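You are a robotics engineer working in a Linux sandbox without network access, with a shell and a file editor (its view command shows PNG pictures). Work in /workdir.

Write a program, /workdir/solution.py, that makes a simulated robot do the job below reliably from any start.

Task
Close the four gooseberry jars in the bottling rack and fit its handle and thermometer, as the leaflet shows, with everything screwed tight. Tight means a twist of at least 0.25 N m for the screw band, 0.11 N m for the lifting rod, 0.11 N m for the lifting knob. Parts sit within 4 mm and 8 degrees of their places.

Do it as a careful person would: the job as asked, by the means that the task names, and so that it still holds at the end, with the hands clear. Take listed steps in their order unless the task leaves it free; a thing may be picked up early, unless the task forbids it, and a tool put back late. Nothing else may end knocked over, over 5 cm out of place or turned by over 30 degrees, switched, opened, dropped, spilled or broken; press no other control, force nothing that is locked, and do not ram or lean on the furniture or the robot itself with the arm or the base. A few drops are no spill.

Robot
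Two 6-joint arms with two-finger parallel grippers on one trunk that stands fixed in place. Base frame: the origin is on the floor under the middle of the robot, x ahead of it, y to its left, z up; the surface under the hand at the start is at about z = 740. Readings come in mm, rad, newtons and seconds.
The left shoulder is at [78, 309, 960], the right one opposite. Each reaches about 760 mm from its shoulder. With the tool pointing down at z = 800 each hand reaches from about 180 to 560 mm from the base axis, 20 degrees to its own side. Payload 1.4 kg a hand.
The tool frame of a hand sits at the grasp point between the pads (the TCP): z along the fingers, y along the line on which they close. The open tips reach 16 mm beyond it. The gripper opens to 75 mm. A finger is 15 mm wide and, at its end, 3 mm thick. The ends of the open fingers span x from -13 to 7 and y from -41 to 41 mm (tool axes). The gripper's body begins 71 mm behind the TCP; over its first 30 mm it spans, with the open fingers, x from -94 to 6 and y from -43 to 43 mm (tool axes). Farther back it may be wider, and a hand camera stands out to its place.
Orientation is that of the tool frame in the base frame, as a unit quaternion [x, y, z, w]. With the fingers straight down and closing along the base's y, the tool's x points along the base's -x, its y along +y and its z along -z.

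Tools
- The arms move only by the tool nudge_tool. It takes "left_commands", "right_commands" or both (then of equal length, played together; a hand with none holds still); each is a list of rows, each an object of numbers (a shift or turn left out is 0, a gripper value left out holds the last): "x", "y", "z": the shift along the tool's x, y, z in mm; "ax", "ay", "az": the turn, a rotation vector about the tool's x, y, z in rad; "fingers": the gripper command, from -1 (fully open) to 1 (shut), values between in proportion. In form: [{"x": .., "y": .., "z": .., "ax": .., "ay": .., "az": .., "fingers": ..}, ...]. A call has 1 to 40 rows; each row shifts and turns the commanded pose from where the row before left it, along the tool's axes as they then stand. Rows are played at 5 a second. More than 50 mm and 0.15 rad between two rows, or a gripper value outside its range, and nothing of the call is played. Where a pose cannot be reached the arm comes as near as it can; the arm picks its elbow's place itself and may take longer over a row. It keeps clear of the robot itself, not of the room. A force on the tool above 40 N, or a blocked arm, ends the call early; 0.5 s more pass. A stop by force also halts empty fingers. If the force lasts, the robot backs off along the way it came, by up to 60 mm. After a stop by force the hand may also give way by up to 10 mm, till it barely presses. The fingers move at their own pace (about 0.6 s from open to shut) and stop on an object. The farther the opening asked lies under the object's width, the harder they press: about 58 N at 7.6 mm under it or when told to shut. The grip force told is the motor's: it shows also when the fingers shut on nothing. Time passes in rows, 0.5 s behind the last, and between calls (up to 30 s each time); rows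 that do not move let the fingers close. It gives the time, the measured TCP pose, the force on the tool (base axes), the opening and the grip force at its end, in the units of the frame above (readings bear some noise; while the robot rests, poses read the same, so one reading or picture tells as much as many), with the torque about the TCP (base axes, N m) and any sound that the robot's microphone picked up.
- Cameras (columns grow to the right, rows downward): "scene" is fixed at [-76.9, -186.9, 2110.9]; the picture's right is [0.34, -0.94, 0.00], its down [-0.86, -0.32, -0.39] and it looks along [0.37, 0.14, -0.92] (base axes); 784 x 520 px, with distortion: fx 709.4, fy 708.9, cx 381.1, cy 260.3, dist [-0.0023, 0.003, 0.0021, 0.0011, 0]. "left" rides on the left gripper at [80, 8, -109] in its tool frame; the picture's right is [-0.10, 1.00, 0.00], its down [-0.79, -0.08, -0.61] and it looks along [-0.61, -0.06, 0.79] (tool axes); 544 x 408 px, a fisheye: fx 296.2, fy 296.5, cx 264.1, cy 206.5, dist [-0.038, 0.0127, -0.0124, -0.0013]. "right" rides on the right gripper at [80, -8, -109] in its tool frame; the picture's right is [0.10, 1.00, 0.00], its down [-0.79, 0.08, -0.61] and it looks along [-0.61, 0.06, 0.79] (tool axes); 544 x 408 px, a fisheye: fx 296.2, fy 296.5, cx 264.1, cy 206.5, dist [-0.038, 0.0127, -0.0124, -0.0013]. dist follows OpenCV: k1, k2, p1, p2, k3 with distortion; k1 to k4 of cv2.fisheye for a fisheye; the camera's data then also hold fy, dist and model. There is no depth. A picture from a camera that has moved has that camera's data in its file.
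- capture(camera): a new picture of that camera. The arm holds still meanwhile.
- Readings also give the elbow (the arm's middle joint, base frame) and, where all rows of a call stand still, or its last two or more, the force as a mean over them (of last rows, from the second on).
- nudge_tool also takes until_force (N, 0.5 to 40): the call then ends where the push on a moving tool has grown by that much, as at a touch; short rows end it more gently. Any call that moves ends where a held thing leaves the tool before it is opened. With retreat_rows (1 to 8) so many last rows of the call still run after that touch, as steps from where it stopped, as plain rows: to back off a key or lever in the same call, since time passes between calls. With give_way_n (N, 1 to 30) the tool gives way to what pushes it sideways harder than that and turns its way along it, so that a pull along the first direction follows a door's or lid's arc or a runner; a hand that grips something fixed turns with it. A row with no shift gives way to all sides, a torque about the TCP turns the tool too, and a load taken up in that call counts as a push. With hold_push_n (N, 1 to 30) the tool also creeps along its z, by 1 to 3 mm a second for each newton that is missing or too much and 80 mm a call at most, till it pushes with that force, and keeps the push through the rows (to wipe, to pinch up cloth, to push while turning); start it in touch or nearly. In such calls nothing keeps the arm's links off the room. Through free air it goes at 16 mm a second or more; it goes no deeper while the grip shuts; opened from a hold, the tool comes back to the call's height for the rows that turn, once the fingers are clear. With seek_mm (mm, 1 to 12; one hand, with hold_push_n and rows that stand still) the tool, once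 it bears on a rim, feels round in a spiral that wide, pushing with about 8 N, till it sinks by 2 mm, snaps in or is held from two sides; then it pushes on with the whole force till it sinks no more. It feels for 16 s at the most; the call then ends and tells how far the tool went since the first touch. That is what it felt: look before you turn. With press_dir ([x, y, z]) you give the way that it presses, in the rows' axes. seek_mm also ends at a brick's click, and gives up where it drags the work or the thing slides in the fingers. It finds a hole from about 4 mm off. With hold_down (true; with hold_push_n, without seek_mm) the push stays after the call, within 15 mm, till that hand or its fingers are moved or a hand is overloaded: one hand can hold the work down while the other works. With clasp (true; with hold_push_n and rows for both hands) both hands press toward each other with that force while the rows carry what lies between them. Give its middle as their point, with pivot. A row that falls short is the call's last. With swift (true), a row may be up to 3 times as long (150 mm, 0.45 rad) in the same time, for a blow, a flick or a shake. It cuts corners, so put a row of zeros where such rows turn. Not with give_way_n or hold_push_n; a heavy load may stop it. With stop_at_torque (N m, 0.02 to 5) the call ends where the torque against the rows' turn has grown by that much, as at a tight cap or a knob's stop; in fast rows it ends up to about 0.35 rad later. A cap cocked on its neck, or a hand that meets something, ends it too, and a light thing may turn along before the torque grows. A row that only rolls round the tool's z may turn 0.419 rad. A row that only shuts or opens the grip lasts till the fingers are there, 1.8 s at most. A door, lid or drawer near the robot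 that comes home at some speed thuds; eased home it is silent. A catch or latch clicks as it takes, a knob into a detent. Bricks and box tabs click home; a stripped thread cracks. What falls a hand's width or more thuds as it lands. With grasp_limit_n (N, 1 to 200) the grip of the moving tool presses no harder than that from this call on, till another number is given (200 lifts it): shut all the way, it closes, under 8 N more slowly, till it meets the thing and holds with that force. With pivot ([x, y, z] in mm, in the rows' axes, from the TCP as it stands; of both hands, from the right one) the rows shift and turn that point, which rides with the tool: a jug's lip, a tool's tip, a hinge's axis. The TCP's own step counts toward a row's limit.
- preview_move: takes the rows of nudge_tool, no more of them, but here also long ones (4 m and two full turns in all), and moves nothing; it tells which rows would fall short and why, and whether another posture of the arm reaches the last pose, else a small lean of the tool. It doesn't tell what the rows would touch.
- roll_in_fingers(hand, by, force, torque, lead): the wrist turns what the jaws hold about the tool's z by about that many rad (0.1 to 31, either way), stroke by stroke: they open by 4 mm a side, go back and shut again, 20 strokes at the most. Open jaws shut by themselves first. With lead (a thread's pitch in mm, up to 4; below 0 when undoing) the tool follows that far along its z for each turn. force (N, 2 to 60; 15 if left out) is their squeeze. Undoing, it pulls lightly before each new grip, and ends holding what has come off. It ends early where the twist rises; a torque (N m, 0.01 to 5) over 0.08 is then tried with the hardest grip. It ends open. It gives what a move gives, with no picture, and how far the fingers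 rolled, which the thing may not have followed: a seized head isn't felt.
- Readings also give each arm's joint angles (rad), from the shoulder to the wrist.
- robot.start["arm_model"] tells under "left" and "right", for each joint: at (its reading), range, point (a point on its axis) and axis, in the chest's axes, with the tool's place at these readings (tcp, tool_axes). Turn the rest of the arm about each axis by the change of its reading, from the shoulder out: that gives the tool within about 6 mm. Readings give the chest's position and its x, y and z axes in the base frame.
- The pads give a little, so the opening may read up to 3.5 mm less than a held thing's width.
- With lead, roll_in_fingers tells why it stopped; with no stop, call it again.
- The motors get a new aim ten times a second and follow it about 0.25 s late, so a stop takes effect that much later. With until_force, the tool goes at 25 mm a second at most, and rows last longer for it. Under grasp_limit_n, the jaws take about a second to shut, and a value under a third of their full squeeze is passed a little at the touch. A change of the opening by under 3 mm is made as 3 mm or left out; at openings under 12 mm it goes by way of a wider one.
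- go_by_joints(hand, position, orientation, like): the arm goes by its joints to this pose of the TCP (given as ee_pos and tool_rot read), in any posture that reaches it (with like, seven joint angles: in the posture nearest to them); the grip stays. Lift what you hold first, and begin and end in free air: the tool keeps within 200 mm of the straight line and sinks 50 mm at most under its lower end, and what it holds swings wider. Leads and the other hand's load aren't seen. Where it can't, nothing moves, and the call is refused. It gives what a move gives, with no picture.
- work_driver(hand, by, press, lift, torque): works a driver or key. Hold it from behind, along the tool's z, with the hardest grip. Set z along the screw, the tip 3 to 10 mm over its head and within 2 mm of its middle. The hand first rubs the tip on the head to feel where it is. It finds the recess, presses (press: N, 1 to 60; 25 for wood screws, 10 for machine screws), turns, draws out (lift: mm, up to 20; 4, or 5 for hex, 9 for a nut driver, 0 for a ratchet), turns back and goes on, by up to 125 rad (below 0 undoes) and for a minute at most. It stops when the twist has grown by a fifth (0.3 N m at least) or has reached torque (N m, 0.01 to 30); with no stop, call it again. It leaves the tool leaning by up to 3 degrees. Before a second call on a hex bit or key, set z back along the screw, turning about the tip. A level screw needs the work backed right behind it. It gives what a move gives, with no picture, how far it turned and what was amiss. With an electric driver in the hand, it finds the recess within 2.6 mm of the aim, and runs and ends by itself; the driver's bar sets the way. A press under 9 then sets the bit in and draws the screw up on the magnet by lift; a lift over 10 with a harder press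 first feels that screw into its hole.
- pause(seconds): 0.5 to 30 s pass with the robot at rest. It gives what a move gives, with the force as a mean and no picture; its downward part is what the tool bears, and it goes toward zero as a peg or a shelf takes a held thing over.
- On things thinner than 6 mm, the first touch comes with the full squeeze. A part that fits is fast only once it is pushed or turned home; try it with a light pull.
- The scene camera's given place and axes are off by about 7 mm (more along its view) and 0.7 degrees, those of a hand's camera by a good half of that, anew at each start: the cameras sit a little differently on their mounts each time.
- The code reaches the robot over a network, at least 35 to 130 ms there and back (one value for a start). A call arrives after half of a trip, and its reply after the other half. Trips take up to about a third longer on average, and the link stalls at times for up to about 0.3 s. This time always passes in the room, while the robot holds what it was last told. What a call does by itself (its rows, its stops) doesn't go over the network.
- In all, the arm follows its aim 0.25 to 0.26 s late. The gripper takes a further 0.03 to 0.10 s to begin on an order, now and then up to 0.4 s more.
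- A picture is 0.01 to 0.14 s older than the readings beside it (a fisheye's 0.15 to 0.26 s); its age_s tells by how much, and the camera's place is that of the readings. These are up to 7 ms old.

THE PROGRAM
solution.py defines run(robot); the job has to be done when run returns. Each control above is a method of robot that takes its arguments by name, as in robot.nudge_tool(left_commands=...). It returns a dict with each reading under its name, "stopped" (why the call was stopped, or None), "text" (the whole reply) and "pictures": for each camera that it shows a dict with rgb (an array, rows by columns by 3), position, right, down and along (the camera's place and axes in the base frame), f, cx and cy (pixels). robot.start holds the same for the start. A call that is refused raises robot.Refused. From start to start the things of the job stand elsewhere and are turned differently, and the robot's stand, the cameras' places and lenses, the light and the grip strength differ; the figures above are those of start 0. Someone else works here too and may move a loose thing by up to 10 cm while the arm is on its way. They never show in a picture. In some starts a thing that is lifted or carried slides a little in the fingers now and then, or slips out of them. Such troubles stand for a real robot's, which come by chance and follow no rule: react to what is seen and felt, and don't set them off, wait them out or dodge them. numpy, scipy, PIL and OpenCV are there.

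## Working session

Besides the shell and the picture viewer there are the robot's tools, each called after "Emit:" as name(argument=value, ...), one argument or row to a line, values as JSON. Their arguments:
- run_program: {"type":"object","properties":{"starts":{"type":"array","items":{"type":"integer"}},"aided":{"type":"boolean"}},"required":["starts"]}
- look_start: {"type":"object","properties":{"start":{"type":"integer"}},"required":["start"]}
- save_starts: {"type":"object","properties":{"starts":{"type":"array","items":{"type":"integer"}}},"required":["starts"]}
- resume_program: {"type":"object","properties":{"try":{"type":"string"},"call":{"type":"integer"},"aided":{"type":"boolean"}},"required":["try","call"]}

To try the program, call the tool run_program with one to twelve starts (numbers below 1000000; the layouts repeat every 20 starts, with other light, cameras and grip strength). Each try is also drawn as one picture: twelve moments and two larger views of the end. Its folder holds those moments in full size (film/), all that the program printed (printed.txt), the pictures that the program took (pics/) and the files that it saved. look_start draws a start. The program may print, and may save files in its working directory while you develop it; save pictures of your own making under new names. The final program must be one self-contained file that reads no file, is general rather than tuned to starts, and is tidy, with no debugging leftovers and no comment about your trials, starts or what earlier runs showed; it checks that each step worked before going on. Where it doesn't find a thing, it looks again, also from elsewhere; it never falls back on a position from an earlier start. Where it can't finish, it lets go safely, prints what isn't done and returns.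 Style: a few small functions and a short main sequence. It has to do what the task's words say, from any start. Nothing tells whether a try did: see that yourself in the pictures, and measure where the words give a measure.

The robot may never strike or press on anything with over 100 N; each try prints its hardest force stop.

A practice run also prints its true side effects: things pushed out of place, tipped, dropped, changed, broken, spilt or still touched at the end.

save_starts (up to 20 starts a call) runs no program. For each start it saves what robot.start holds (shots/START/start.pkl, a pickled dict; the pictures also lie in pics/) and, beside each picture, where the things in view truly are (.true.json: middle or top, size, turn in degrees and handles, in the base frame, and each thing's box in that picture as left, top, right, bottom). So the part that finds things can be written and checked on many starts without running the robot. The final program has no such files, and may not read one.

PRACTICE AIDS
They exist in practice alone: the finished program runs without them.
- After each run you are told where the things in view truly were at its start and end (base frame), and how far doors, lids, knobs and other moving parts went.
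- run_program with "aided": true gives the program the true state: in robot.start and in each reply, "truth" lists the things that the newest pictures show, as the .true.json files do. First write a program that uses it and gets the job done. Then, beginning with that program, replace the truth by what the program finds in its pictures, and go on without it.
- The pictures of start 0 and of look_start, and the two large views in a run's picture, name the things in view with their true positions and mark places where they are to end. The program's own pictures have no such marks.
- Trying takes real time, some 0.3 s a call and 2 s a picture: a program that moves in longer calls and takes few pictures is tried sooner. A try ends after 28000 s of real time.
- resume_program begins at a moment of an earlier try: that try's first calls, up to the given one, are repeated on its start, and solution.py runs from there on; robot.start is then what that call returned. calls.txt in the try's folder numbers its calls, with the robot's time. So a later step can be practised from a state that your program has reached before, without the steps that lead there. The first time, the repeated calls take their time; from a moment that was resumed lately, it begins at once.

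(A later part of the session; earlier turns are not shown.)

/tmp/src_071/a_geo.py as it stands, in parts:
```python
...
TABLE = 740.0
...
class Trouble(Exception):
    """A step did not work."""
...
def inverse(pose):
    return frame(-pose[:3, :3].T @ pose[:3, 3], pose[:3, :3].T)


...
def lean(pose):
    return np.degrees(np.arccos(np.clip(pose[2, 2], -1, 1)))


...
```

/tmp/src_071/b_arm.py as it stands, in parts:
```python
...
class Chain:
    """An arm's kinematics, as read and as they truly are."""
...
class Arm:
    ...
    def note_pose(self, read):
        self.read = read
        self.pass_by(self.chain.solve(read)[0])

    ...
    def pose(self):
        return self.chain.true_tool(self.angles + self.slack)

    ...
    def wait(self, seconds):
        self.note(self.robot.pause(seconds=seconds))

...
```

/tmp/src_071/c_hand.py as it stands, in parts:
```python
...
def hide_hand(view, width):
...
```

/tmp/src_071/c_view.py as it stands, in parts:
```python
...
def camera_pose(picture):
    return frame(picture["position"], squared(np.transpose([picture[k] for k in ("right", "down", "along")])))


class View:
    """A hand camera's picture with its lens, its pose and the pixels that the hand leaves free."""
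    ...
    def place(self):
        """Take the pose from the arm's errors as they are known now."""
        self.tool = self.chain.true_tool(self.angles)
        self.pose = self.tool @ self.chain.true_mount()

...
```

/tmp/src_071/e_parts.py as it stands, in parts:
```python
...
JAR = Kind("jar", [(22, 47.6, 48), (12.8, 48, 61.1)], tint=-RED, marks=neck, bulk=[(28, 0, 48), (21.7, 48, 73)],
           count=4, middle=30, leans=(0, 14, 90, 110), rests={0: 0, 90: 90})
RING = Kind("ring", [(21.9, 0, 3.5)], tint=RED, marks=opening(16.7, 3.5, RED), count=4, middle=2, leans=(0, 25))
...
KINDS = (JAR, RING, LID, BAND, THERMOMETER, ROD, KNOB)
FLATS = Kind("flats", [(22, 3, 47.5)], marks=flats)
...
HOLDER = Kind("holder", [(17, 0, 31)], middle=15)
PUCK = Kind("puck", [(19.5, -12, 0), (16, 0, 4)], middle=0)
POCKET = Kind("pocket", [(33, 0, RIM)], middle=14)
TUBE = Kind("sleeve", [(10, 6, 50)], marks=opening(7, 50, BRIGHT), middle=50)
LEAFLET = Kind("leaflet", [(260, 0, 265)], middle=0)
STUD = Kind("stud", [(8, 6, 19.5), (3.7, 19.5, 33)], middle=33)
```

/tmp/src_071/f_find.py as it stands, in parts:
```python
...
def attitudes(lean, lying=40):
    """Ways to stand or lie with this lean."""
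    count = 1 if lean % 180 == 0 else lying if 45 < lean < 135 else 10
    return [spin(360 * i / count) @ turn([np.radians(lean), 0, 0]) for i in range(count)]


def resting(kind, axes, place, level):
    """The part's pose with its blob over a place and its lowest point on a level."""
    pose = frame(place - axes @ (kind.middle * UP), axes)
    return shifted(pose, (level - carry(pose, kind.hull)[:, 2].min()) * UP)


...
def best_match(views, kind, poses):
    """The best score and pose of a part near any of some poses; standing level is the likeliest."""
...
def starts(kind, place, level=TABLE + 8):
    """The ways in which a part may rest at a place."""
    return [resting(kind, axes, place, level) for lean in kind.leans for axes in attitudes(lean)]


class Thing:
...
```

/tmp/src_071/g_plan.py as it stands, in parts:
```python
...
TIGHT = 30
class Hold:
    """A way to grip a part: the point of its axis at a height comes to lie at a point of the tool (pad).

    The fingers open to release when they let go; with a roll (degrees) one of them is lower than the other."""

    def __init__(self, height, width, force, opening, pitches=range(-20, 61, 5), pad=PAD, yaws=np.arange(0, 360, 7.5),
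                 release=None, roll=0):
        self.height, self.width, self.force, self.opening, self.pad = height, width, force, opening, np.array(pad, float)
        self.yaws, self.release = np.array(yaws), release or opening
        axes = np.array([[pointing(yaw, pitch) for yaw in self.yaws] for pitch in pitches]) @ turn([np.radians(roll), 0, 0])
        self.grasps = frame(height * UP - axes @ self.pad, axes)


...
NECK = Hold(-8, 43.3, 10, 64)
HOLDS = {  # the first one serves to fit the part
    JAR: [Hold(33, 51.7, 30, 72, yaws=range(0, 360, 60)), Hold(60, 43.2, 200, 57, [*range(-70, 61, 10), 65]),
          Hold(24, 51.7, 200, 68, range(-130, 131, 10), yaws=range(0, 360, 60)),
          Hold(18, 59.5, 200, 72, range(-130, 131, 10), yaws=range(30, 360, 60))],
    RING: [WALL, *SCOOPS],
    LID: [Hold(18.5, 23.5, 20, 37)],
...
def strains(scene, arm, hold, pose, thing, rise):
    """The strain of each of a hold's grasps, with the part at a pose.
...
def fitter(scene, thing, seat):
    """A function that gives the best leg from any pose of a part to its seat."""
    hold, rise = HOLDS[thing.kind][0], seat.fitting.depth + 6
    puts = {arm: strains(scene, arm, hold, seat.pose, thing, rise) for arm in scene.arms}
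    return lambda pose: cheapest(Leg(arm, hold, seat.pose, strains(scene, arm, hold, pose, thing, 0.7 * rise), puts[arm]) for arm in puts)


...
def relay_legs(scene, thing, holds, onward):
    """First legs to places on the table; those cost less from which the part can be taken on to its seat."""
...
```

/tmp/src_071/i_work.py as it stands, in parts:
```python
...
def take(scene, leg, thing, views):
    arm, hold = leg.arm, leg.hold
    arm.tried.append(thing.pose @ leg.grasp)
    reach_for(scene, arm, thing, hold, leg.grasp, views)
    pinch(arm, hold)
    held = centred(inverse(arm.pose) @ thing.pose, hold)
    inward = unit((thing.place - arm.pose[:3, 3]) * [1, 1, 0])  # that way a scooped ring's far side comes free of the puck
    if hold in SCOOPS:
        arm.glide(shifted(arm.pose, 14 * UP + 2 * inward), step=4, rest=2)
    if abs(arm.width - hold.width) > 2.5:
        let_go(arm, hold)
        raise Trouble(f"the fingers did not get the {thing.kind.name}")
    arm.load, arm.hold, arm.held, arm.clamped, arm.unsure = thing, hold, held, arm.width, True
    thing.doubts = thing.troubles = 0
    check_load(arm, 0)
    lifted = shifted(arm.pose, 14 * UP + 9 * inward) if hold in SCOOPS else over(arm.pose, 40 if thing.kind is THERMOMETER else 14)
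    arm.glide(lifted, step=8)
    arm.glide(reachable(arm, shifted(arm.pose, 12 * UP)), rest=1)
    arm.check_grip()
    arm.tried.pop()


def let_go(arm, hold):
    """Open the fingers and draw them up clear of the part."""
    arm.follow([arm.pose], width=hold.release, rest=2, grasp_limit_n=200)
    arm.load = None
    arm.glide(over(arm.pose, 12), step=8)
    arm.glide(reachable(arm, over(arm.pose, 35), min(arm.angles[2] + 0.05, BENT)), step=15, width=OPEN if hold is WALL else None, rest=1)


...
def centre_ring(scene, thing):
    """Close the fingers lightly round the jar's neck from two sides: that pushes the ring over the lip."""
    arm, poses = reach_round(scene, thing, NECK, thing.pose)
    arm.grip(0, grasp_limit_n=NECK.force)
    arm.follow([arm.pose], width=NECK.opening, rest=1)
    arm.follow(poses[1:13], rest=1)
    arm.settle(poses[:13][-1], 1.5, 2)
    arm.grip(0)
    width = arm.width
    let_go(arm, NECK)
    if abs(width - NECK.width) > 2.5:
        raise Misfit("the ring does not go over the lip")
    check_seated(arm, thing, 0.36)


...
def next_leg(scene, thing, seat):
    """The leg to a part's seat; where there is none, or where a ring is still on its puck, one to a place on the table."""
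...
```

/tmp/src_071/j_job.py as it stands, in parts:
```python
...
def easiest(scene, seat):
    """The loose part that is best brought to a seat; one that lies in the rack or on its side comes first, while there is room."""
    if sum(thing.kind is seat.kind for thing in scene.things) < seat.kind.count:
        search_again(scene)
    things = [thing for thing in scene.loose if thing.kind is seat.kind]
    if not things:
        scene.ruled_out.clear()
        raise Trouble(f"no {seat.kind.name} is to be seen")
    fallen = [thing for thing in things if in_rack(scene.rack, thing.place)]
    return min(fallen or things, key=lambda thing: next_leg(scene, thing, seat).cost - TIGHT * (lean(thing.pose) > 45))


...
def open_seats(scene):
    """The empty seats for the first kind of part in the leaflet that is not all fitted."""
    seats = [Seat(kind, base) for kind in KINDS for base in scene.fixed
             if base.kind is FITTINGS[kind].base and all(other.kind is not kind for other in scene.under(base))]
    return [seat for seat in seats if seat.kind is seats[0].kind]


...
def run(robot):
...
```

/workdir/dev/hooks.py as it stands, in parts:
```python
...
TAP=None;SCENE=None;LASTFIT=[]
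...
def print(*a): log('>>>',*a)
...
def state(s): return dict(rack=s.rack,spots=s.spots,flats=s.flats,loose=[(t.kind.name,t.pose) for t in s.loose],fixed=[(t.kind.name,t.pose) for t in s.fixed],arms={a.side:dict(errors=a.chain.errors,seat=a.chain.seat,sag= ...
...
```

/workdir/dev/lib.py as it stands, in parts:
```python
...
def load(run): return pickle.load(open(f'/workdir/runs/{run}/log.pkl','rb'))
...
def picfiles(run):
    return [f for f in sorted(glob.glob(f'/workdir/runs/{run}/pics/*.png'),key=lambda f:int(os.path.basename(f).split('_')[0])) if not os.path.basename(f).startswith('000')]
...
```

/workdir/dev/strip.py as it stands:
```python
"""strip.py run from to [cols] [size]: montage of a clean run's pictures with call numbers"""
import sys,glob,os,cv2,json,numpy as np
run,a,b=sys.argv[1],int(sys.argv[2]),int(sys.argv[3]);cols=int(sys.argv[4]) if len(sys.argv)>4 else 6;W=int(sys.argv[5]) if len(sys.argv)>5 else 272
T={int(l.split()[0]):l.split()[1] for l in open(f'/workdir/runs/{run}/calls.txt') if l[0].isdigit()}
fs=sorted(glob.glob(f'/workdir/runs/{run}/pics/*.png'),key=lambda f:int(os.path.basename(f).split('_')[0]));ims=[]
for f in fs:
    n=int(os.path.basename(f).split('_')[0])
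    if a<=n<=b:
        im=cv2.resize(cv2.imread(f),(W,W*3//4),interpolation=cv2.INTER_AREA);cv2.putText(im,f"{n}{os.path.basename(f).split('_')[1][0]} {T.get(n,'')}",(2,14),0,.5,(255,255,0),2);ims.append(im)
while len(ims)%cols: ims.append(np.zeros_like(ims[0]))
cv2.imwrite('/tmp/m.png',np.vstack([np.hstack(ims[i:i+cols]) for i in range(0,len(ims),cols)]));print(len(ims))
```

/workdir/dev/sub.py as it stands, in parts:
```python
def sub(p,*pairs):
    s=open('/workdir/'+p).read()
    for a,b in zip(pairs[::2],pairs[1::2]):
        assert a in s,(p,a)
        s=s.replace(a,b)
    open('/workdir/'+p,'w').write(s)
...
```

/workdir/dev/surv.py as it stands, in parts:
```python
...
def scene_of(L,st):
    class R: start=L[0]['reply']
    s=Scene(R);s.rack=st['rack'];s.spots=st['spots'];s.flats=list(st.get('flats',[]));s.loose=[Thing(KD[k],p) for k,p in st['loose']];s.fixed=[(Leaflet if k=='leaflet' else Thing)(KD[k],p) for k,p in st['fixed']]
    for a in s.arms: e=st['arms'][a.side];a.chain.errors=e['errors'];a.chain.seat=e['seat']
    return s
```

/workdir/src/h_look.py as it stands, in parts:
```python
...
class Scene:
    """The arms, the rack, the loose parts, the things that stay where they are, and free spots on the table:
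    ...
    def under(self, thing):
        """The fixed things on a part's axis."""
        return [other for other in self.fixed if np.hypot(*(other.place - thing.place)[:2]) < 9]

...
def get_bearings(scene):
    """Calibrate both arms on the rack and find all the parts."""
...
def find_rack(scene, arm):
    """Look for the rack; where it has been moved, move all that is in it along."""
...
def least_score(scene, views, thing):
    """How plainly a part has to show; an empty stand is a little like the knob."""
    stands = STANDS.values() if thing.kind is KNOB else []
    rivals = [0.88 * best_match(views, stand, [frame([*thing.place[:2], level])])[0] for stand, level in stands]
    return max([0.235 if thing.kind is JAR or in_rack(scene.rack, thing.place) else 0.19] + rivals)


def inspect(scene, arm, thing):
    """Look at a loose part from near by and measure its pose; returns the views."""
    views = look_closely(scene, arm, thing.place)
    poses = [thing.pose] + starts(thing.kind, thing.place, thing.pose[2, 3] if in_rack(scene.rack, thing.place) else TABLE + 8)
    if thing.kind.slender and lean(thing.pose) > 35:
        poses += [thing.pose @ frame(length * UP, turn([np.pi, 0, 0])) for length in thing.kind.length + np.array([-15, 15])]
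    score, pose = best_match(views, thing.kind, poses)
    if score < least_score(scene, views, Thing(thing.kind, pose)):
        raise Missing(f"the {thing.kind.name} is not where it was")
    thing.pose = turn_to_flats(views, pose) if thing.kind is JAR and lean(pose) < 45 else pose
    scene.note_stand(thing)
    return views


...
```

```bash
cd /workdir; cat dev/lib.py | head -70; cat dev/surv.py | head -40; cat src/d_rack.py | sed -n '/^def learn_arm/,$p'; cat runs/071_start122/pics/003_left.json; ls shots | tr '\n' ' '
```

```text
import os
os.environ.setdefault('OMP_NUM_THREADS','1');os.environ.setdefault('OPENBLAS_NUM_THREADS','1')
import glob,pickle,sys,json,time
for _f in sorted(glob.glob('/workdir/src/[a-y]_*.py')): exec(compile(open(_f).read(),_f,'exec'))
cv2.setNumThreads(1)
np.set_printoptions(precision=2,suppress=True,linewidth=200)
from mont import mont
from tap import Tap,readlog
def load(run): return pickle.load(open(f'/workdir/runs/{run}/log.pkl','rb'))
_look=Arm.look
def _look2(self):
    v=_look(self)
    if isinstance(self.robot,Tap):
        v.n=self.robot.n
        self.robot.put(dict(kind='view',side=self.side,pose=v.pose,tool=v.tool,angles=v.angles,width=float(self.width),errors=self.chain.errors,mount=self.chain.true_mount(),tag=getattr(self.robot,'tag','') if 'tag' in self.robot.__dict__ else ''))
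    return v
Arm.look=_look2
def picfiles(run):
    return [f for f in sorted(glob.glob(f'/workdir/runs/{run}/pics/*.png'),key=lambda f:int(os.path.basename(f).split('_')[0])) if not os.path.basename(f).startswith('000')]
def views(run,L=None,only=None):
    L=L or readlog(run);out=[];files=picfiles(run);k=-1;CH={h:Chain(L[0]['reply'],h) for h in('left','right')}
    ncap=sum(d['kind']=='capture' for d in L);files=files[len(files)-ncap:]
    for i,d in enumerate(L):
        if d['kind']=='capture': k+=1;c=d
        if d['kind']=='view' and (only is None or only(d)):
            p=dict(c['reply']['pictures'][d['side']]);assert d['side'] in files[k],(files[k],d['side'])
            p['rgb']=cv2.imread(files[k])[...,::-1]
            v=View(p,CH[d['side']],d['angles']);v.__dict__.update({k:d[k] for k in('pose','tool','angles','width','errors','tag','n','side','mount')});v.file=files[k];v.raw=p['rgb'];v.truth=c['reply'].get('truth');hide_hand(v,v.width);out.append(v)
    return out
def resumed(robot,run,upto=10**9):
    L=readlog(run);now=robot.start;print('resume keys',[k for k in now if not k.startswith(('left','right'))])
    robot=Tap(robot);robot.start=L[0]['reply'];A={h:Arm(robot,h) for h in('left','right')}
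    robot.f.seek(0);robot.f.truncate();robot.put(L[0])
    for d in L:
        if d['n']>upto: break
        if d['kind']=='view': A[d['side']].chain.errors=d['errors']
    r=robot.pause(seconds=.5)
    for a in A.values(): a.note(r);a.aim=a.read
    return robot,A,L
class Zoom:
    """upright pinhole crop of a view about a 3D point; half = half width in mm at the point"""
    def __init__(s,v,point,half=45,size=560,gamma=1,up=UP):
        point=np.asarray(point,float);z=unit(point-v.eye);x=np.cross(z,up)
        if np.linalg.norm(x)<.15: x=-v.pose[:3,0]-z*(z@-v.pose[:3,0])
        x=unit(x);y=np.cross(z,x);s.R=np.c_[x,y,z];s.eye=v.eye;s.f=size/2/half*np.linalg.norm(point-v.eye);s.c=size/2;s.v=v
        g=np.stack(np.meshgrid(np.arange(size),np.arange(size)),-1)
        px=v.pixels(s.eye+s.rays(g)*100)
        im=cv2.remap(np.ascontiguousarray(v.raw),np.float32(px),None,cv2.INTER_CUBIC)
        if gamma!=1: im=np.uint8(255*(im/255.)**gamma)
        s.im=np.ascontiguousarray(im[...,::-1])
    def rays(s,g):
        g=np.asarray(g,float);return unit(np.concatenate([(g-s.c)/s.f,np.ones(g.shape[:-1]+(1,))],-1))@s.R.T
    def px(s,P):
        l=(np.asarray(P,float)-s.eye)@s.R;return l[...,:2]/l[...,2:]*s.f+s.c
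    def dots(s,P,col=(0,0,255),r=1):
        for p in s.px(np.reshape(P,(-1,3))):
            if np.abs(p).max()<5000: cv2.circle(s.im,tuple(np.round(p*16).astype(int).tolist()),int(r*16),col,-1,cv2.LINE_AA,4)
        return s
    def ring(s,pose,r,z,col=(0,0,255),n=36): return s.dots(carry(pose,compass(n)*r+z*UP),col)
    def text(s,t): cv2.putText(s.im,str(t),(3,14),0,.5,(0,0,255),1);return s
def show(zs,cols=3,out='/tmp/m.png'): mont([z.im if hasattr(z,'im') else z for z in zs],out,cols,False)
def tri(eyes,rays):
    A=sum(np.eye(3)-np.outer(r,r) for r in rays);b=sum((np.eye(3)-np.outer(r,r))@e for e,r in zip(eyes,rays));P=np.linalg.solve(A,b)
    return P,[np.linalg.norm(np.cross(P-e,r)) for e,r in zip(eyes,rays)]
def drawn(v,kind,T,half=40,size=400,gamma=1,centre=None,reach=2):
    z=Zoom(v,carry(T,[0,0,kind.stack[:,1:].mean() if centre is None else centre]),half,size,gamma)
    e=kind.outline(carry(inverse(T),v.eye));e,px,n,w=find_edges(v,T,e,reach);p0=v.pixels(carry(T,e.points));ok=(w>.3)&(np.abs(((px-p0)*n).sum(1))<.8)
    z.dots(carry(T,e.points[ok]),(255,0,0),1.3).dots(carry(T,e.points[~ok]),(0,0,255),1.3);return z
KD={k.name:k for k in KINDS+(POCKET,TUBE,STUD,FLATS,PUCK,HOLDER,LEAFLET)}
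def notes(run,what=None,part=None,L=None):
from lib import *
def surveyed(run):
    """first survey's views with the final calibration"""
    L=readlog(run);st=notes(run,'state',L=L)[0];V=views(run,L,lambda d:d['n']<=st['n'] and d['tag']=='survey')
    for v in V:
        v.chain.errors=st['arms'][v.side]['errors'];v.chain.seat=st['arms'][v.side]['seat'];v.place()
    return V,st,L
def surveys(run,most=4):
    """(views, state before, truth by name) of the first and the later surveys"""
    V,st,L=surveyed(run);out=[(V,st)];S=notes(run,'state',L=L)
    ns=[d['n'] for d in L if d['kind']=='view' and d['tag']=='survey' and d['n']>st['n']][:16*most];VM=viewmap(run,L,set(ns))
    for i in range(0,len(ns)-15,16): out.append(([VM[n] for n in ns[i:i+16]],[s for s in S if s['n']<=ns[i]][-1]))
    return out
def truths(V,name):
    T=[]
    for v in V:
        for t in v.truth or []:
            if name in t['name'] and all(np.linalg.norm(np.subtract(t['centre'],u['centre']))>6 for u in T): T.append(t)
    return T
def runs(*pre): return [os.path.basename(d) for a in pre for d in sorted(glob.glob(f'/workdir/runs/{a}_*'))]
def pmap(f,items):
    import multiprocessing as mp
    with mp.Pool(os.cpu_count()) as p: return p.map(f,items,1)
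def scene_of(L,st):
    class R: start=L[0]['reply']
    s=Scene(R);s.rack=st['rack'];s.spots=st['spots'];s.flats=list(st.get('flats',[]));s.loose=[Thing(KD[k],p) for k,p in st['loose']];s.fixed=[(Leaflet if k=='leaflet' else Thing)(KD[k],p) for k,p in st['fixed']]
    for a in s.arms: e=st['arms'][a.side];a.chain.errors=e['errors'];a.chain.seat=e['seat']
    return s
def learn_arm(arm, views, sightings):
    """Work out the arm's errors from its views and from looks at the rack in many postures; returns the rack's pose."""
    seat_camera(arm.chain, views)
    for view in views:
        view.place()
    first, rack = first_sighting(views)
    seen = sightings[arm.chain] = [first]
    rack = calibrate(sightings, rack)
    for pose in rack_stations(arm, rack, TABLE + 185):
        if len(seen) < 9 and arm.chain.readings_for(pose)[1] > 0.03 and arm.swing(pose, rest=2):
            views.append(arm.look())
            seen += sight_rack(views[-1], rack, 16 if len(seen) > 2 else 36, (0,) if len(seen) > 2 else (-4, 0, 4))
            rack = calibrate(sightings, rack)
    if len(seen) < 5:
        raise Trouble(f"the {arm.side} camera does not find the rack")
    for view in views:
        view.place()
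        if not any(view.angles is s.angles for s in seen) and view.shows(view.pixels(carry(rack, POCKETS))).all():
            seen += sight_rack(view, rack, 8)
    return calibrate(sightings, rack)
{"position": [264.4, 502.0, 1076.8], "right": [-0.4405, 0.8977, 0.0104], "down": [0.6581, 0.3151, 0.6839], "along": [0.6106, 0.3081, -0.7295], "f": 296.2, "cx": 264.1, "cy": 206.5, "fy": 296.5, "dist": [-0.038, 0.0127, -0.0124, -0.0013], "model": "fisheye", "age_s": 0.21}0 1 10 11 12 13 14 15 16 17 18 19 2 3 4 5 6 7 8 9 
```

```bash
cd /workdir && python dev/strip.py 071_start122 150 180 4 400 && cp /tmp/m.png /tmp/m122.png; sed -n 120,200p runs/071_start122/calls.txt | awk '{printf "%s:%s:%s ", $1,$2,substr($4,1,3)}'
```

```text
12
120:250.1:nud 121:251.9:nud 122:253.1:nud 123:254.1:nud 124:255.5:nud 125:255.6:cap 126:268.4:nud 127:268.5:cap 128:272.6:nud 129:272.7:cap 130:282.6:nud 131:282.7:cap 132:284.0:nud 133:285.2:nud 134:286.4:nud 135:287.4:nud 136:289.1:nud 137:289.2:cap 138:290.2:nud 139:291.2:nud 140:294.1:nud 141:296.2:pau 142:299.6:nud 143:299.7:cap 144:303.2:nud 145:303.2:cap 146:311.1:nud 147:311.2:cap 148:314.2:nud 149:314.3:cap 150:320.0:nud 151:321.8:nud 152:321.9:cap 153:324.1:nud 154:324.2:cap 155:326.2:nud 156:326.3:cap 157:328.5:nud 158:328.6:cap 159:330.5:nud 160:330.5:cap 161:332.6:nud 162:332.6:cap 163:334.7:nud 164:334.8:cap 165:336.8:nud 166:336.9:cap 167:338.7:nud 168:338.8:cap 169:341.0:nud 170:341.1:cap 171:343.1:nud 172:343.2:cap 173:345.2:nud 174:345.3:cap 175:347.1:nud 176:347.2:cap 177:349.2:nud 178:349.3:cap 179:351.3:nud 180:351.4:cap 181:353.4:nud 182:353.5:cap 183:387.3:nud 184:387.4:cap 185:390.4:nud 186:390.5:cap 187:401.1:nud 188:401.2:cap 189:402.5:nud 190:403.9:nud 191:405.1:nud 192:406.5:nud 193:407.7:nud 194:408.8:nud 195:409.8:nud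 196:411.5:nud 197:412.6:nud 198:413.6:nud 199:415.4:nud 200:423.1:nud 
```

View /tmp/m122.png

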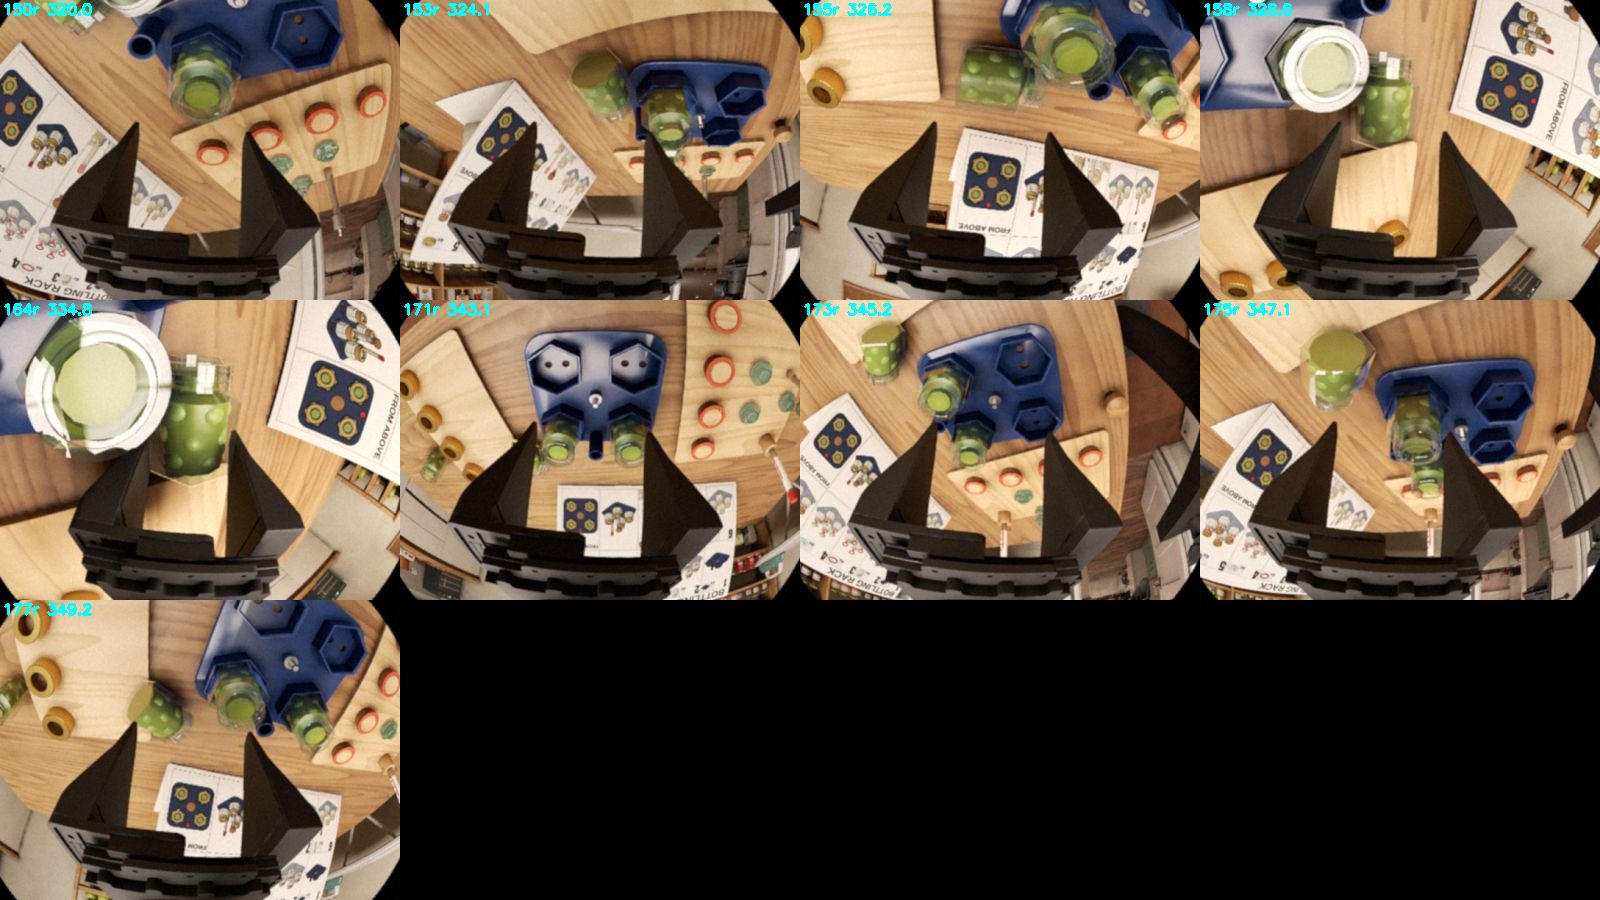

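```bash
cd /workdir && cat > dev/replay.py <<'EOF'
from lib import *
class Replay:
    """plays a clean run's pictures back, in order"""
    Refused=KeyError
    def __init__(s,run):
        s.run=run;s.files=picfiles(run);s.k=0
        st=pickle.load(open(f'/workdir/shots/{int(run.split("start")[1])}/start.pkl','rb'));s.start=st;s.state=dict(st)
    def pic(s,f):
        p=json.load(open(f[:-3]+'json'));p['rgb']=cv2.imread(f)[...,::-1];return p
    def nudge_tool(s,**kw):
        side='left' if 'left_commands' in kw else 'right';arm=s.arms[side];pose=arm.aim
        if side in s.files[s.k]: pose=camera_pose(s.pic(s.files[s.k]))@inverse(arm.chain.mount)
        s.state.update({side+'_ee_pos':pose[:3,3],side+'_tool_rot':Rotation.from_matrix(pose[:3,:3]).as_quat(),'stopped':None,'text':''});return dict(s.state)
    def capture(s,camera):
        f=s.files[s.k];assert camera in f,(f,camera);s.k+=1;return {'pictures':{camera:s.pic(f)}}
def bearings(run):
    r=Replay(run);sc=Scene(r);r.arms={a.side:a for a in sc.arms};get_bearings(sc);return r,sc
def view_of(r,n,width=75):
    f=[f for f in r.files if int(os.path.basename(f).split('_')[0])==n][0];side='left' if 'left' in f else 'right';a=r.arms[side];p=r.pic(f)
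    a.note_pose(camera_pose(p)@inverse(a.chain.mount));v=View(p,a.chain,a.angles+a.slack);hide_hand(v,width);v.raw=p['rgb'];return v
EOF
cat > /tmp/a.py <<'EOF'
from replay import *
t=time.time();r,sc=bearings('071_start122');print(time.time()-t,r.files[r.k])
pickle.dump(dict(rack=sc.rack,spots=sc.spots,flats=sc.flats,loose=[(t.kind.name,t.pose) for t in sc.loose],fixed=[(t.kind.name,t.pose) for t in sc.fixed],arms={a.side:dict(errors=a.chain.errors,seat=a.chain.seat) for a in sc.arms}),open('/tmp/st122.pkl','wb'))
seat=open_seats(sc)[0]
for th in sc.loose:
    if th.kind is JAR:
        leg=next_leg(sc,th,seat);print(th.place,round(lean(th.pose)),th.pose[:3,2],leg.cost,leg.arm.side,HOLDS[JAR].index(leg.hold))
for ns in (153,155),(175,177),(215,217),(233,235),(264,266):
    V=[view_of(r,n) for n in ns];P=np.array([585,-300,770.]) if ns[0]>160 else np.array([594,-266,766.])
    for lv in [None]:
        s,p=best_match(V,JAR,starts(JAR,P));print(ns,round(s,2),Thing(JAR,p).place,round(lean(p)),p[:3,2],p[:3,0])
EOF
sed -n '/^def greenness/,/^def /p;/^def green_contrast/,/^def /p;/^def tint_at/,/^def /p;/^def plain_spots/,/^def /p' src/f_find.py
```

```text
def greenness(view, pixels):
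    red, blue = hues(view, pixels)
    return (np.clip((-red - 0.45 * blue - 0.08) / 0.15, 0, 1) * (red > -0.24))[..., None]


def redness(view, pixels):
def plain_spots(views):
    """Places in front of the robot round which no edge of a board or of anything else shows."""
    grid, shown = mosaic(views, steepness, 5)
    edges = cv2.dilate(np.float32(shown), cv2.getStructuringElement(cv2.MORPH_ELLIPSE, (35, 35)))[::10, ::10]
    spots = grid[::10, ::10]
    near = (np.abs(spots[..., 0] - 420) < 150) & (np.abs(spots[..., 1]) < 480)
    return spots[near & (edges < np.percentile(edges[near], 25))]


def tint_at(views, place):
def tint_at(views, place):
    """How much redder and bluer a place is than what lies around it."""
    rings = [place + np.vstack([r * compass(24) for r in radii]) for radii in ((7, 13, 17, 19), (36, 46, 56))]
    return np.mean([hues(v, v.pixels(rings[0])).mean(1) - np.median(hues(v, v.pixels(rings[1])), 1) for v in views], 0)


def nearest_views(views, place, count):
def green_contrast(view, pose, moves):
    """How much greener a view is just inside the outline of a jar's contents than just outside, for some moves in pixels."""
    inside, outside = (sample(view.green, rim_of(view.pixels(carry(pose, points))) + moves[:, :, None]).mean(2) for points in CONTENTS)
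    return inside - 0.7 * outside


def slide(views, kind, pose, shifts=np.zeros((1, 3)), every=1):
```

Emit:
save_starts(
  starts=[122,127],
)

```text
shots/122: start.pkl, pics/000_scene.true.json, pics/000_right.true.json, pics/000_left.true.json
shots/127: start.pkl, pics/000_scene.true.json, pics/000_right.true.json, pics/000_left.true.json
```

```bash
cd /workdir && dev/py /tmp/a.py
```

```text
59.181215047836304 /workdir/runs/071_start122/pics/087_right.png
[ 568.89 -545.9   769.27] 0 [0. 0. 1.] 0.9425640720082575 right 0
[ 370.93 -574.45  770.63] 0 [ 0. -0.  1.] 0.7033831941174825 right 0
[ 591.87 -268.21  766.47] 90 [-0.01  1.   -0.  ] 62.67007124067331 right 2
[ 387.71 -347.86  780.24] 0 [0. 0. 1.] 0.6539024220559144 right 0
(153, 155) 0.29 [ 589.98 -268.76  766.22] 90 [-0.01  1.   -0.  ] [-1.   -0.01 -0.02]
(175, 177) 0.32 [ 573.43 -311.27  775.01] 105 [ 0.66  0.7  -0.27] [-0.73  0.68 -0.03]
(215, 217) 0.26 [ 576.62 -308.42  770.64] 105 [ 0.63  0.73 -0.26] [-0.75  0.66  0.04]
(233, 235) 0.27 [ 575.41 -310.12  772.77] 105 [ 0.64  0.73 -0.25] [-0.72  0.68  0.14]
(264, 266) 0.26 [ 572.41 -308.32  773.69] 104 [ 0.64  0.73 -0.25] [-0.75  0.66  0.02]
```

```bash
cd /workdir && python dev/strip.py 071_start122 329 520 9 200 && grep -n "CONTENTS" -A2 src/f_find.py | head -12; cat > /tmp/a.py <<'EOF'
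from replay import *
st=pickle.load(open('/tmp/st122.pkl','rb'));r=Replay('071_start122');sc=scene_of([dict(reply=r.start)],st);r.arms={a.side:a for a in sc.arms}
seat=open_seats(sc)[0];th=[t for t in sc.loose if t.kind is JAR and lean(t.pose)>45][0]
on=fitter(sc,th,seat);legs=relay_legs(sc,th,HOLDS[JAR],on)
for l in sorted(legs,key=lambda l:l.cost)[:4]: print(round(l.cost,1),l.arm.side,HOLDS[JAR].index(l.hold),l.end[:3,3],round(lean(l.end)),(th.pose@l.grasp)[:3,2],on(l.end).cost)
for a in sc.arms:
  for h in HOLDS[JAR]: print(a.side,strains(sc,a,h,th.pose,th,15).min())
EOF
dev/py /tmp/a.py
```

```text
63
138:CONTENTS = [np.vstack([(radius + grown) * compass(12) + (z + grown * end) * UP for radius, z, end in ((22, 4, -1), (22, 48, 1), (13, 61, 1))])
139-            for grown in (-4, 4)]
140-
--
144:    inside, outside = (sample(view.green, rim_of(view.pixels(carry(pose, points))) + moves[:, :, None]).mean(2) for points in CONTENTS)
145-    return inside - 0.7 * outside
146-Traceback (most recent call last):
  File "/tmp/a.py", line 2, in <module>
    st=pickle.load(open('/tmp/st122.pkl','rb'));r=Replay('071_start122');sc=scene_of([dict(reply=r.start)],st);r.arms={a.side:a for a in sc.arms}
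                                                                            ^^^^^^^^
NameError: name 'scene_of' is not defined
```

View /tmp/m.png

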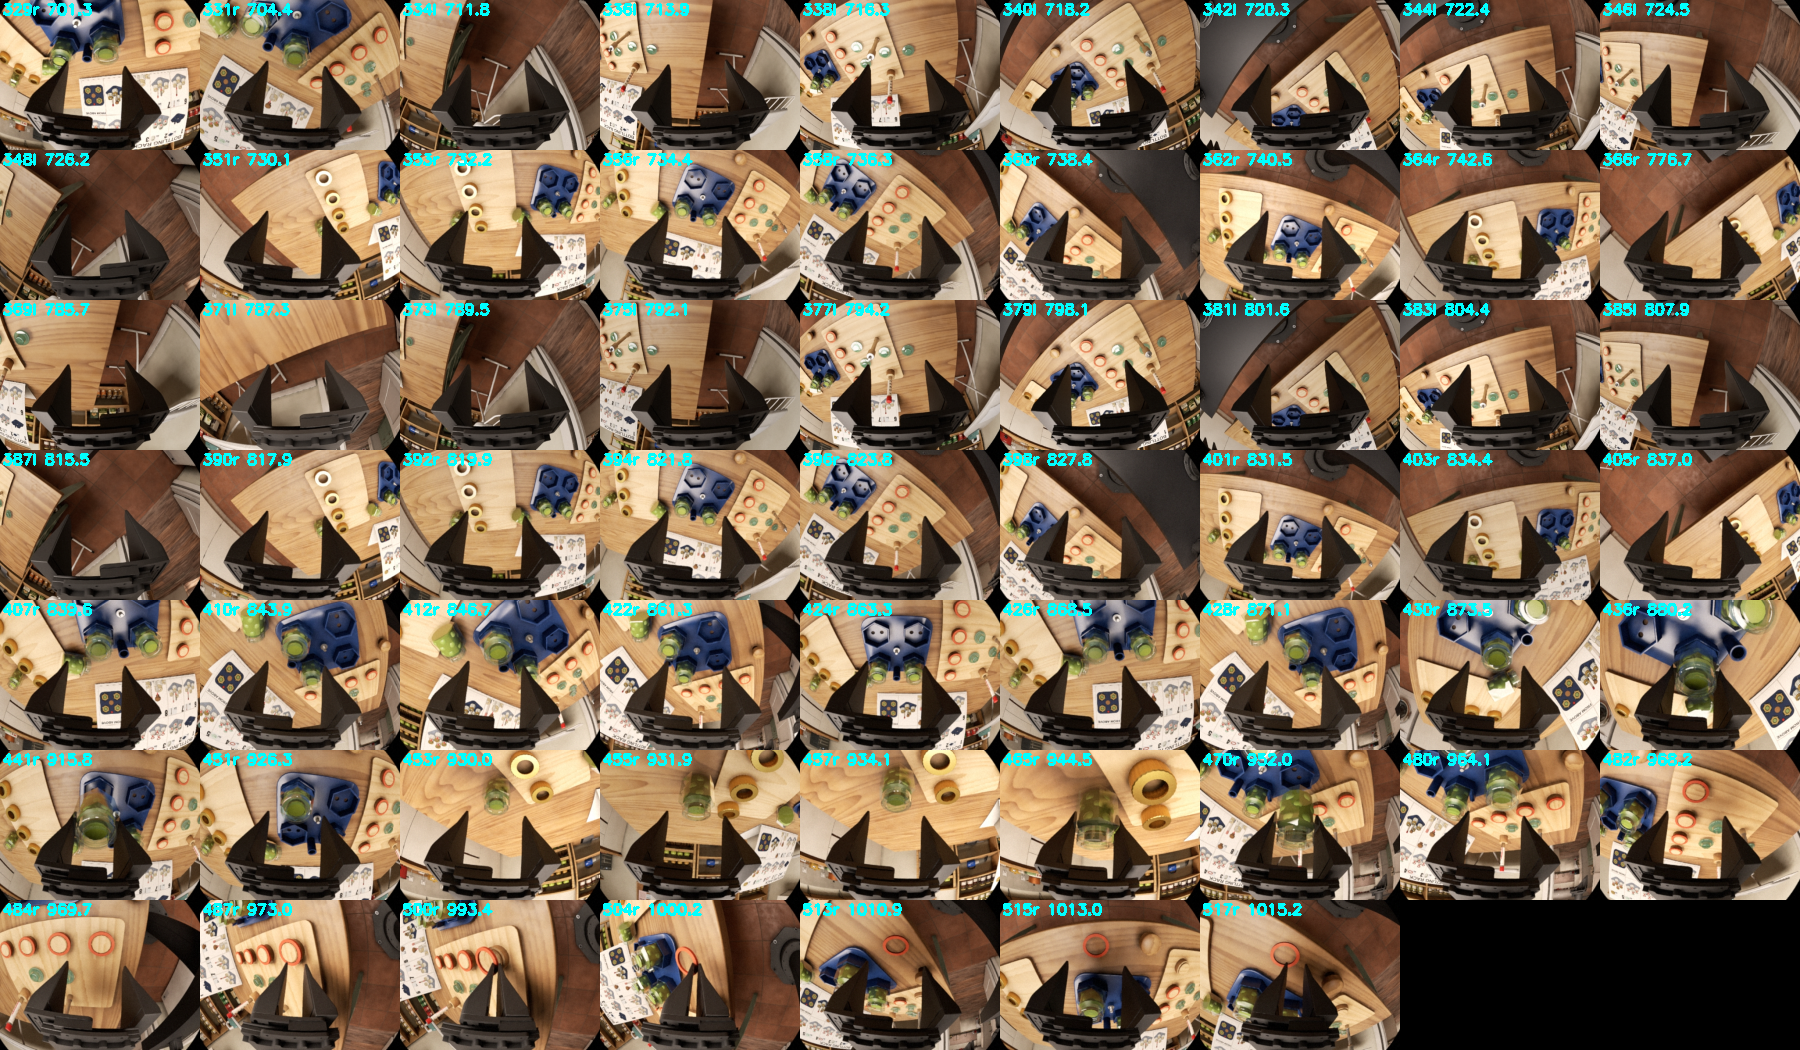

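```bash
cd /workdir && sed -i 's/^from replay import \*/from replay import *\nfrom surv import scene_of/' /tmp/a.py && dev/py /tmp/a.py; cat dev/hooks.py | head -70; cat /tmp/mixtest.py | head -30
```

```text
62.7 right 2 [ 585.81 -354.19  778.  ] 90 [ 0.5   0.18 -0.85] inf
62.8 right 2 [ 505.81 -354.19  778.  ] 90 [ 0.5   0.18 -0.85] inf
63.0 right 2 [ 516.5 -380.   778. ] 90 [ 0.51  0.   -0.86] inf
63.0 right 2 [ 376.5 -260.   778. ] 90 [ 0.5   0.18 -0.85] inf
left inf
left inf
left inf
left inf
right inf
right 71.85476187641763
right 1.4932704710935503
right 2.9319487323923976
# ---- development tracing
import os,re,traceback,io
cv2.setNumThreads(1)
np.set_printoptions(precision=1,suppress=True,linewidth=200)
TAP=None;SCENE=None;LASTFIT=[]
START=int(re.search(r'start(\d+)',os.getcwd()).group(1)) if 'start' in os.getcwd() else -1
TRACE=open('trace.txt','w') if START>=0 else None
def log(*a): _print(f'{TAP.n:4d} {TAP.clock:5.0f}',*a,flush=True,file=TRACE)
import builtins;_print=builtins.print
def print(*a): log('>>>',*a)
def dg(a,b): g=gap(a,b);return f'{g[:3]}{np.degrees(g[3:])}'
def hook(f):
    name=f.__name__.rstrip('_');orig=globals()[name];globals()[name]=lambda *a,**k:f(orig,*a,**k)
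_look=Arm.look
def _look2(self):
    v=_look(self);v.n=TAP.n
    TAP.put(dict(kind='view',side=self.side,pose=v.pose,tool=v.tool,angles=v.angles,width=float(self.width),errors=self.chain.errors,mount=self.chain.true_mount(),tag=traceback.extract_stack()[-2].name))
    return v
Arm.look=_look2
_send=Arm.send
def _send2(self,rows,**o):
    r=_send(self,rows,**o);t=self.reply['text']
    extra=[l for l in t.split('\n') if 'sound' in l]
    if extra or not r and 'torque grew' not in t: log('   !',self.side,self.reply['stopped'],extra,[l[:150] for l in t.split('\n') if 'reach' in l],self.pose[:3,3])
    return r
Arm.send=_send2
def note(what,**k): TAP.put(dict(kind='note',what=what,**k))
def truth(kind,place):
    l=[t for t in TAP.truth or [] if kind.name in t['name'] and np.hypot(*(np.array(t['centre'][:2])-place[:2]))<30]
    return ' '.join(f"truth{t['centre']}{t['foot_top_z'][0]} y{t['yaw']} t{t['tilt']}" for t in l)
@hook
def fit_pose_(o,*a,**k):
    f=o(*a,**k);LASTFIT.append(f);del LASTFIT[:-10];return f
@hook
def get_bearings_(o,s):
    o(s);log('rack',s.rack[:2,3],round(heading(s.rack),1),'cpu',round(time.process_time()),' '.join(f'{t.kind.name[:3]}({t.place[0]:.0f},{t.place[1]:.0f},{lean(t.pose):.0f})' for t in s.loose))
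LASTMATCH=[]
@hook
def best_match_(o,V,*a):
    r=o(V,*a);LASTMATCH[:]=[[v.n for v in V],round(float(r[0]),2),r[1][:3,3],round(lean(r[1]))];return r
@hook
def take_stock_(o,s,V):
    n=len(s.loose);o(s,V)
    if n: log('STOCK',' '.join(f'{t.kind.name[:3]}({t.place[0]:.0f},{t.place[1]:.0f},{lean(t.pose):.0f})' for t in s.loose[n:]))
@hook
def put_down_(o,s,arm,end):
    t=arm.load;o(s,arm,end);log('  PUT DOWN',t.kind.name,t.place,f'lean {lean(t.pose):.0f}')
@hook
def inspect_(o,s,arm,t):
    p=t.place;n=TAP.n
    try: V=o(s,arm,t)
    except Trouble: note('inspect',part=t.kind.name,pose=t.pose,ok=False,views=LASTMATCH[0]);log('inspect FAIL',t.kind.name,p,LASTMATCH[1:],truth(t.kind,p));raise
    note('inspect',part=t.kind.name,pose=t.pose,ok=True,views=[v.n for v in V])
    log('inspect',t.kind.name,arm.side[0],t.pose[:3,3],f'lean {lean(t.pose):.1f} yaw {wrapped(heading(t.pose),60):.0f} moved',t.place-p,f'score {LASTMATCH[1]} elbow {V[0].angles[2]:.2f} {V[1].angles[2]:.2f}',truth(t.kind,t.place));return V
@hook
def refine_(o,V,t,*a,**k):
    p=t.pose@frame(t.kind.middle*UP);r=o(V,t,*a,**k);note('refine',part=t.kind.name,pose=t.pose,views=[v.n for v in V],by=traceback.extract_stack()[-3].name,score=r)
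    log('  refine',dg(p,t.pose@frame(t.kind.middle*UP)),f'score {r:.2f} share {LASTFIT[-1].share:.2f}',truth(t.kind,t.place));return r
@hook
def reach_for_(o,s,arm,t,hold,grasp,V):
    o(s,arm,t,hold,grasp,V);log('  at',arm.side[0],f'pitch {180-lean(grasp):.0f}',dg(t.pose@grasp,arm.pose),'F',arm.force)
@hook
def let_go_(o,arm,hold):
    if not arm.load: log('  let go w',arm.width)
    o(arm,hold)
@hook
def take_(o,s,leg,t,V):
    log('  leg',leg.arm.side[0],'hold',HOLDS[t.kind].index(leg.hold),f'cost {leg.cost:.1f} to',leg.end[:3,3]);o(s,leg,t,V)
@hook
def check_load_(o,arm,*a):
FULL=(94,95,97,98)
SKIP={None:('jar','ring','lid','band','rod','knob'),**{s:('lid','band','rod','knob') for s in FULL}}
@hook
def get_bearings_(o,s):
    o(s)
    if START in FULL: return
    seat=Seat(RING,Thing(JAR,s.fixed[0].pose@frame(8*UP)))
    for t in [t for t in s.loose if t.kind is RING]:
        log('== scoop test')
        for k in range(3):
            try: bring(s,t,[seat]);break
            except Trouble as e:
                log('>>>',e)
                try: free_hands(s)
                except Trouble as e: log('>>>',e)
                if isinstance(e,Missing): break
@hook
def install_(o,s,seats):
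    r=o(s,seats)
    if seats[0].kind is RING and len(seats)==3:
        ts=[Thing(RING,Seat(RING,b).home) for b in s.fixed if b.kind is JAR]
        V=look_closely(s,s.nearer_arm(s.rack[:3,3]),np.mean([t.place for t in ts],0),(220,260,300))
        for t in ts: log('  probe',any(x.kind is RING for x in s.under(t)));seated(V,t)
    return r
REP=[0]
@hook
def push_home_(o,arm,goal,depth,f):
    o(arm,goal,depth,f)
    if arm.load.kind is THERMOMETER:
        arm.look();log('  IN',truth(arm.load.kind,goal[:3,3]),'sleeve',(goal@arm.held)[:2,3])
```

```bash
cd /workdir && cat > /tmp/e.py <<'EOF'
from sub import *
sub('src/g_plan.py','''    The fingers open to release when they let go; with a roll (degrees) one of them is lower than the other."""''',
'''    They close to a width, give or take some play, and open to release when they let go;
    with a roll (degrees) one of them is lower than the other."""''',
'They close to a width','The fingers close to a width',
'release=None, roll=0):','release=None, roll=0, play=2.5):',
'self.yaws, self.release = np.array(yaws), release or opening','self.yaws, self.release, self.play = np.array(yaws), release or opening, play',
'''          Hold(24, 51.7, 200, 68, range(-130, 131, 10), yaws=range(0, 360, 60)),
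          Hold(18, 59.5, 200, 72, range(-130, 131, 10), yaws=range(30, 360, 60))],''',
'''          Hold(24, 55.6, 200, 70, range(-130, 131, 10), yaws=range(0, 360, 60), play=6.5),
          Hold(18, 55.6, 200, 72, range(-130, 131, 10), yaws=range(30, 360, 60), play=6.5)],''')
sub('src/i_work.py','if abs(arm.width - hold.width) > 2.5:\n        let_go(arm, hold)\n        raise Trouble(f"the fingers did','if abs(arm.width - hold.width) > hold.play:\n        let_go(arm, hold)\n        raise Trouble(f"the fingers did',
'if abs(width - NECK.width) > 2.5:','if abs(width - NECK.width) > NECK.play:')
sub('src/j_job.py','.cost - TIGHT * (lean(thing.pose) > 45))','.cost - 4 * TIGHT * (lean(thing.pose) > 45))')
sub('src/h_look.py','''    if score < least_score(scene, views, Thing(thing.kind, pose)):
''','''    found = Thing(thing.kind, pose)
    if score < least_score(scene, views, found) or any(other.kind is thing.kind for other in scene.under(found)):
''')
sub('src/e_parts.py','leans=(0, 14, 90, 110)','leans=(0, 14, 90, 110)')
EOF
dev/py /tmp/e.py; cat > /tmp/mk.py <<'EOF'
import pickle,base64,numpy as np
st=pickle.load(open('/tmp/st122.pkl','rb'));s=pickle.load(open('/workdir/shots/122/start.pkl','rb'))
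s['pictures']={k:{a:b for a,b in p.items() if a!='rgb'} for k,p in s['pictures'].items()}
open('/tmp/res122.py','w').write('import base64,pickle\nST,S0=pickle.loads(base64.b64decode(%r))\n'%base64.b64encode(pickle.dumps((st,s)))+'''
KD={k.name:k for k in KINDS+(POCKET,TUBE,STUD,FLATS,PUCK,HOLDER,LEAFLET)}
_Chain=Chain.__init__
Chain.__init__=lambda self,start,side:_Chain(self,S0,side)
def get_bearings(s):
    st=ST;s.rack=st['rack'];s.spots=st['spots'];s.flats=list(st['flats']);s.loose=[Thing(KD[k],p) for k,p in st['loose']];s.fixed=[(Leaflet if k=='leaflet' else Thing)(KD[k],p) for k,p in st['fixed']]
    for a in s.arms:
        e=st['arms'][a.side];a.chain.errors=e['errors'];a.chain.seat=e['seat'];a.wait(.5);a.aim=a.read
    for t,seat in zip([t for t in s.loose if t.kind is JAR and t.place[0]<400],open_seats(s)):
        t.pose=seat.home;s.loose.remove(t);s.fixed.append(t)
    find_rack(s,s.arms[1])
    if TAP.clock>0: s.loose=[t for t in s.loose if t.kind is not JAR or lean(t.pose)<45]+[Thing(JAR,resting(JAR,attitudes(90)[0],np.array([580,-300,770.]),TABLE))]
_os=open_seats
def open_seats(s):
    r=_os(s);return r if sum(t.kind is JAR for t in s.fixed)<3 else []
''')
EOF
python /tmp/mk.py; sed -n '/^_run\|^def run/,$p' dev/hooks.py; cat dev/tap.py | head -30; python build.py dev /tmp/res122.py
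```

```text
def run_(o,robot):
    global TAP
    TAP=Tap(robot);o(TAP);log('end cpu',round(time.process_time()))
def restore(robot,run,n):
    """scene as it was at the state note of an earlier try"""
    global TAP
    L=readlog(run);d=[d for d in L if d['kind']=='note' and d['what']=='state' and d['n']==n][0]
    class R:
        start=L[0]['reply'];Refused=robot.Refused
        def __getattr__(s,k): return getattr(robot,k)
    TAP=Tap(R());s=Scene(TAP);K={k.name:k for k in globals().values() if isinstance(k,Kind)}
    s.rack=d['rack'];s.spots=d['spots'];s.flats=d.get('flats',d['spots']);s.loose=[Thing(K[k],p) for k,p in d['loose']];s.fixed=[(Leaflet if k=='leaflet' else Thing)(K[k],p) for k,p in d['fixed']]
    r=TAP.pause(seconds=.5)
    for a in s.arms:
        e=d['arms'][a.side];a.note(r);a.chain.errors=e['errors'];a.chain.seat=e['seat'];a.sag,a.way,a.slack,a.aim=e['sag'],e['way'],e['slack'],e['aim']
    return s
# development-only recorder: wraps the robot and logs every call without the pixels
import pickle,time
class Tap:
    def __init__(s,robot):
        s._r=robot;s.start=robot.start;s.Refused=robot.Refused;s.f=open('log.pkl','wb');s.n=0;s.truth=robot.start.get('truth');s.clock=robot.start.get('clock',0)
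        s.put(dict(kind='start',reply=s.strip(robot.start)))
    def strip(s,r):
        r=dict(r)
        if r.get('pictures'): r['pictures']={c:{k:v for k,v in p.items() if k!='rgb'} for c,p in r['pictures'].items()}
        return r
    def put(s,d): d['n']=s.n;pickle.dump(d,s.f);s.f.flush()
    def __getattr__(s,name):
        def call(**kw):
            r=getattr(s._r,name)(**kw);s.n+=1
            if r.get('truth'): s.truth=r['truth']
            s.clock=r.get('clock',s.clock)
            s.put(dict(kind=name,args=kw,reply=s.strip(r)));return r
        return call
def readlog(run):
    f=open(f'/workdir/runs/{run}/log.pkl','rb');L=[]
    while True:
        try: L.append(pickle.load(f))
        except Exception: return L
2418 lines
```

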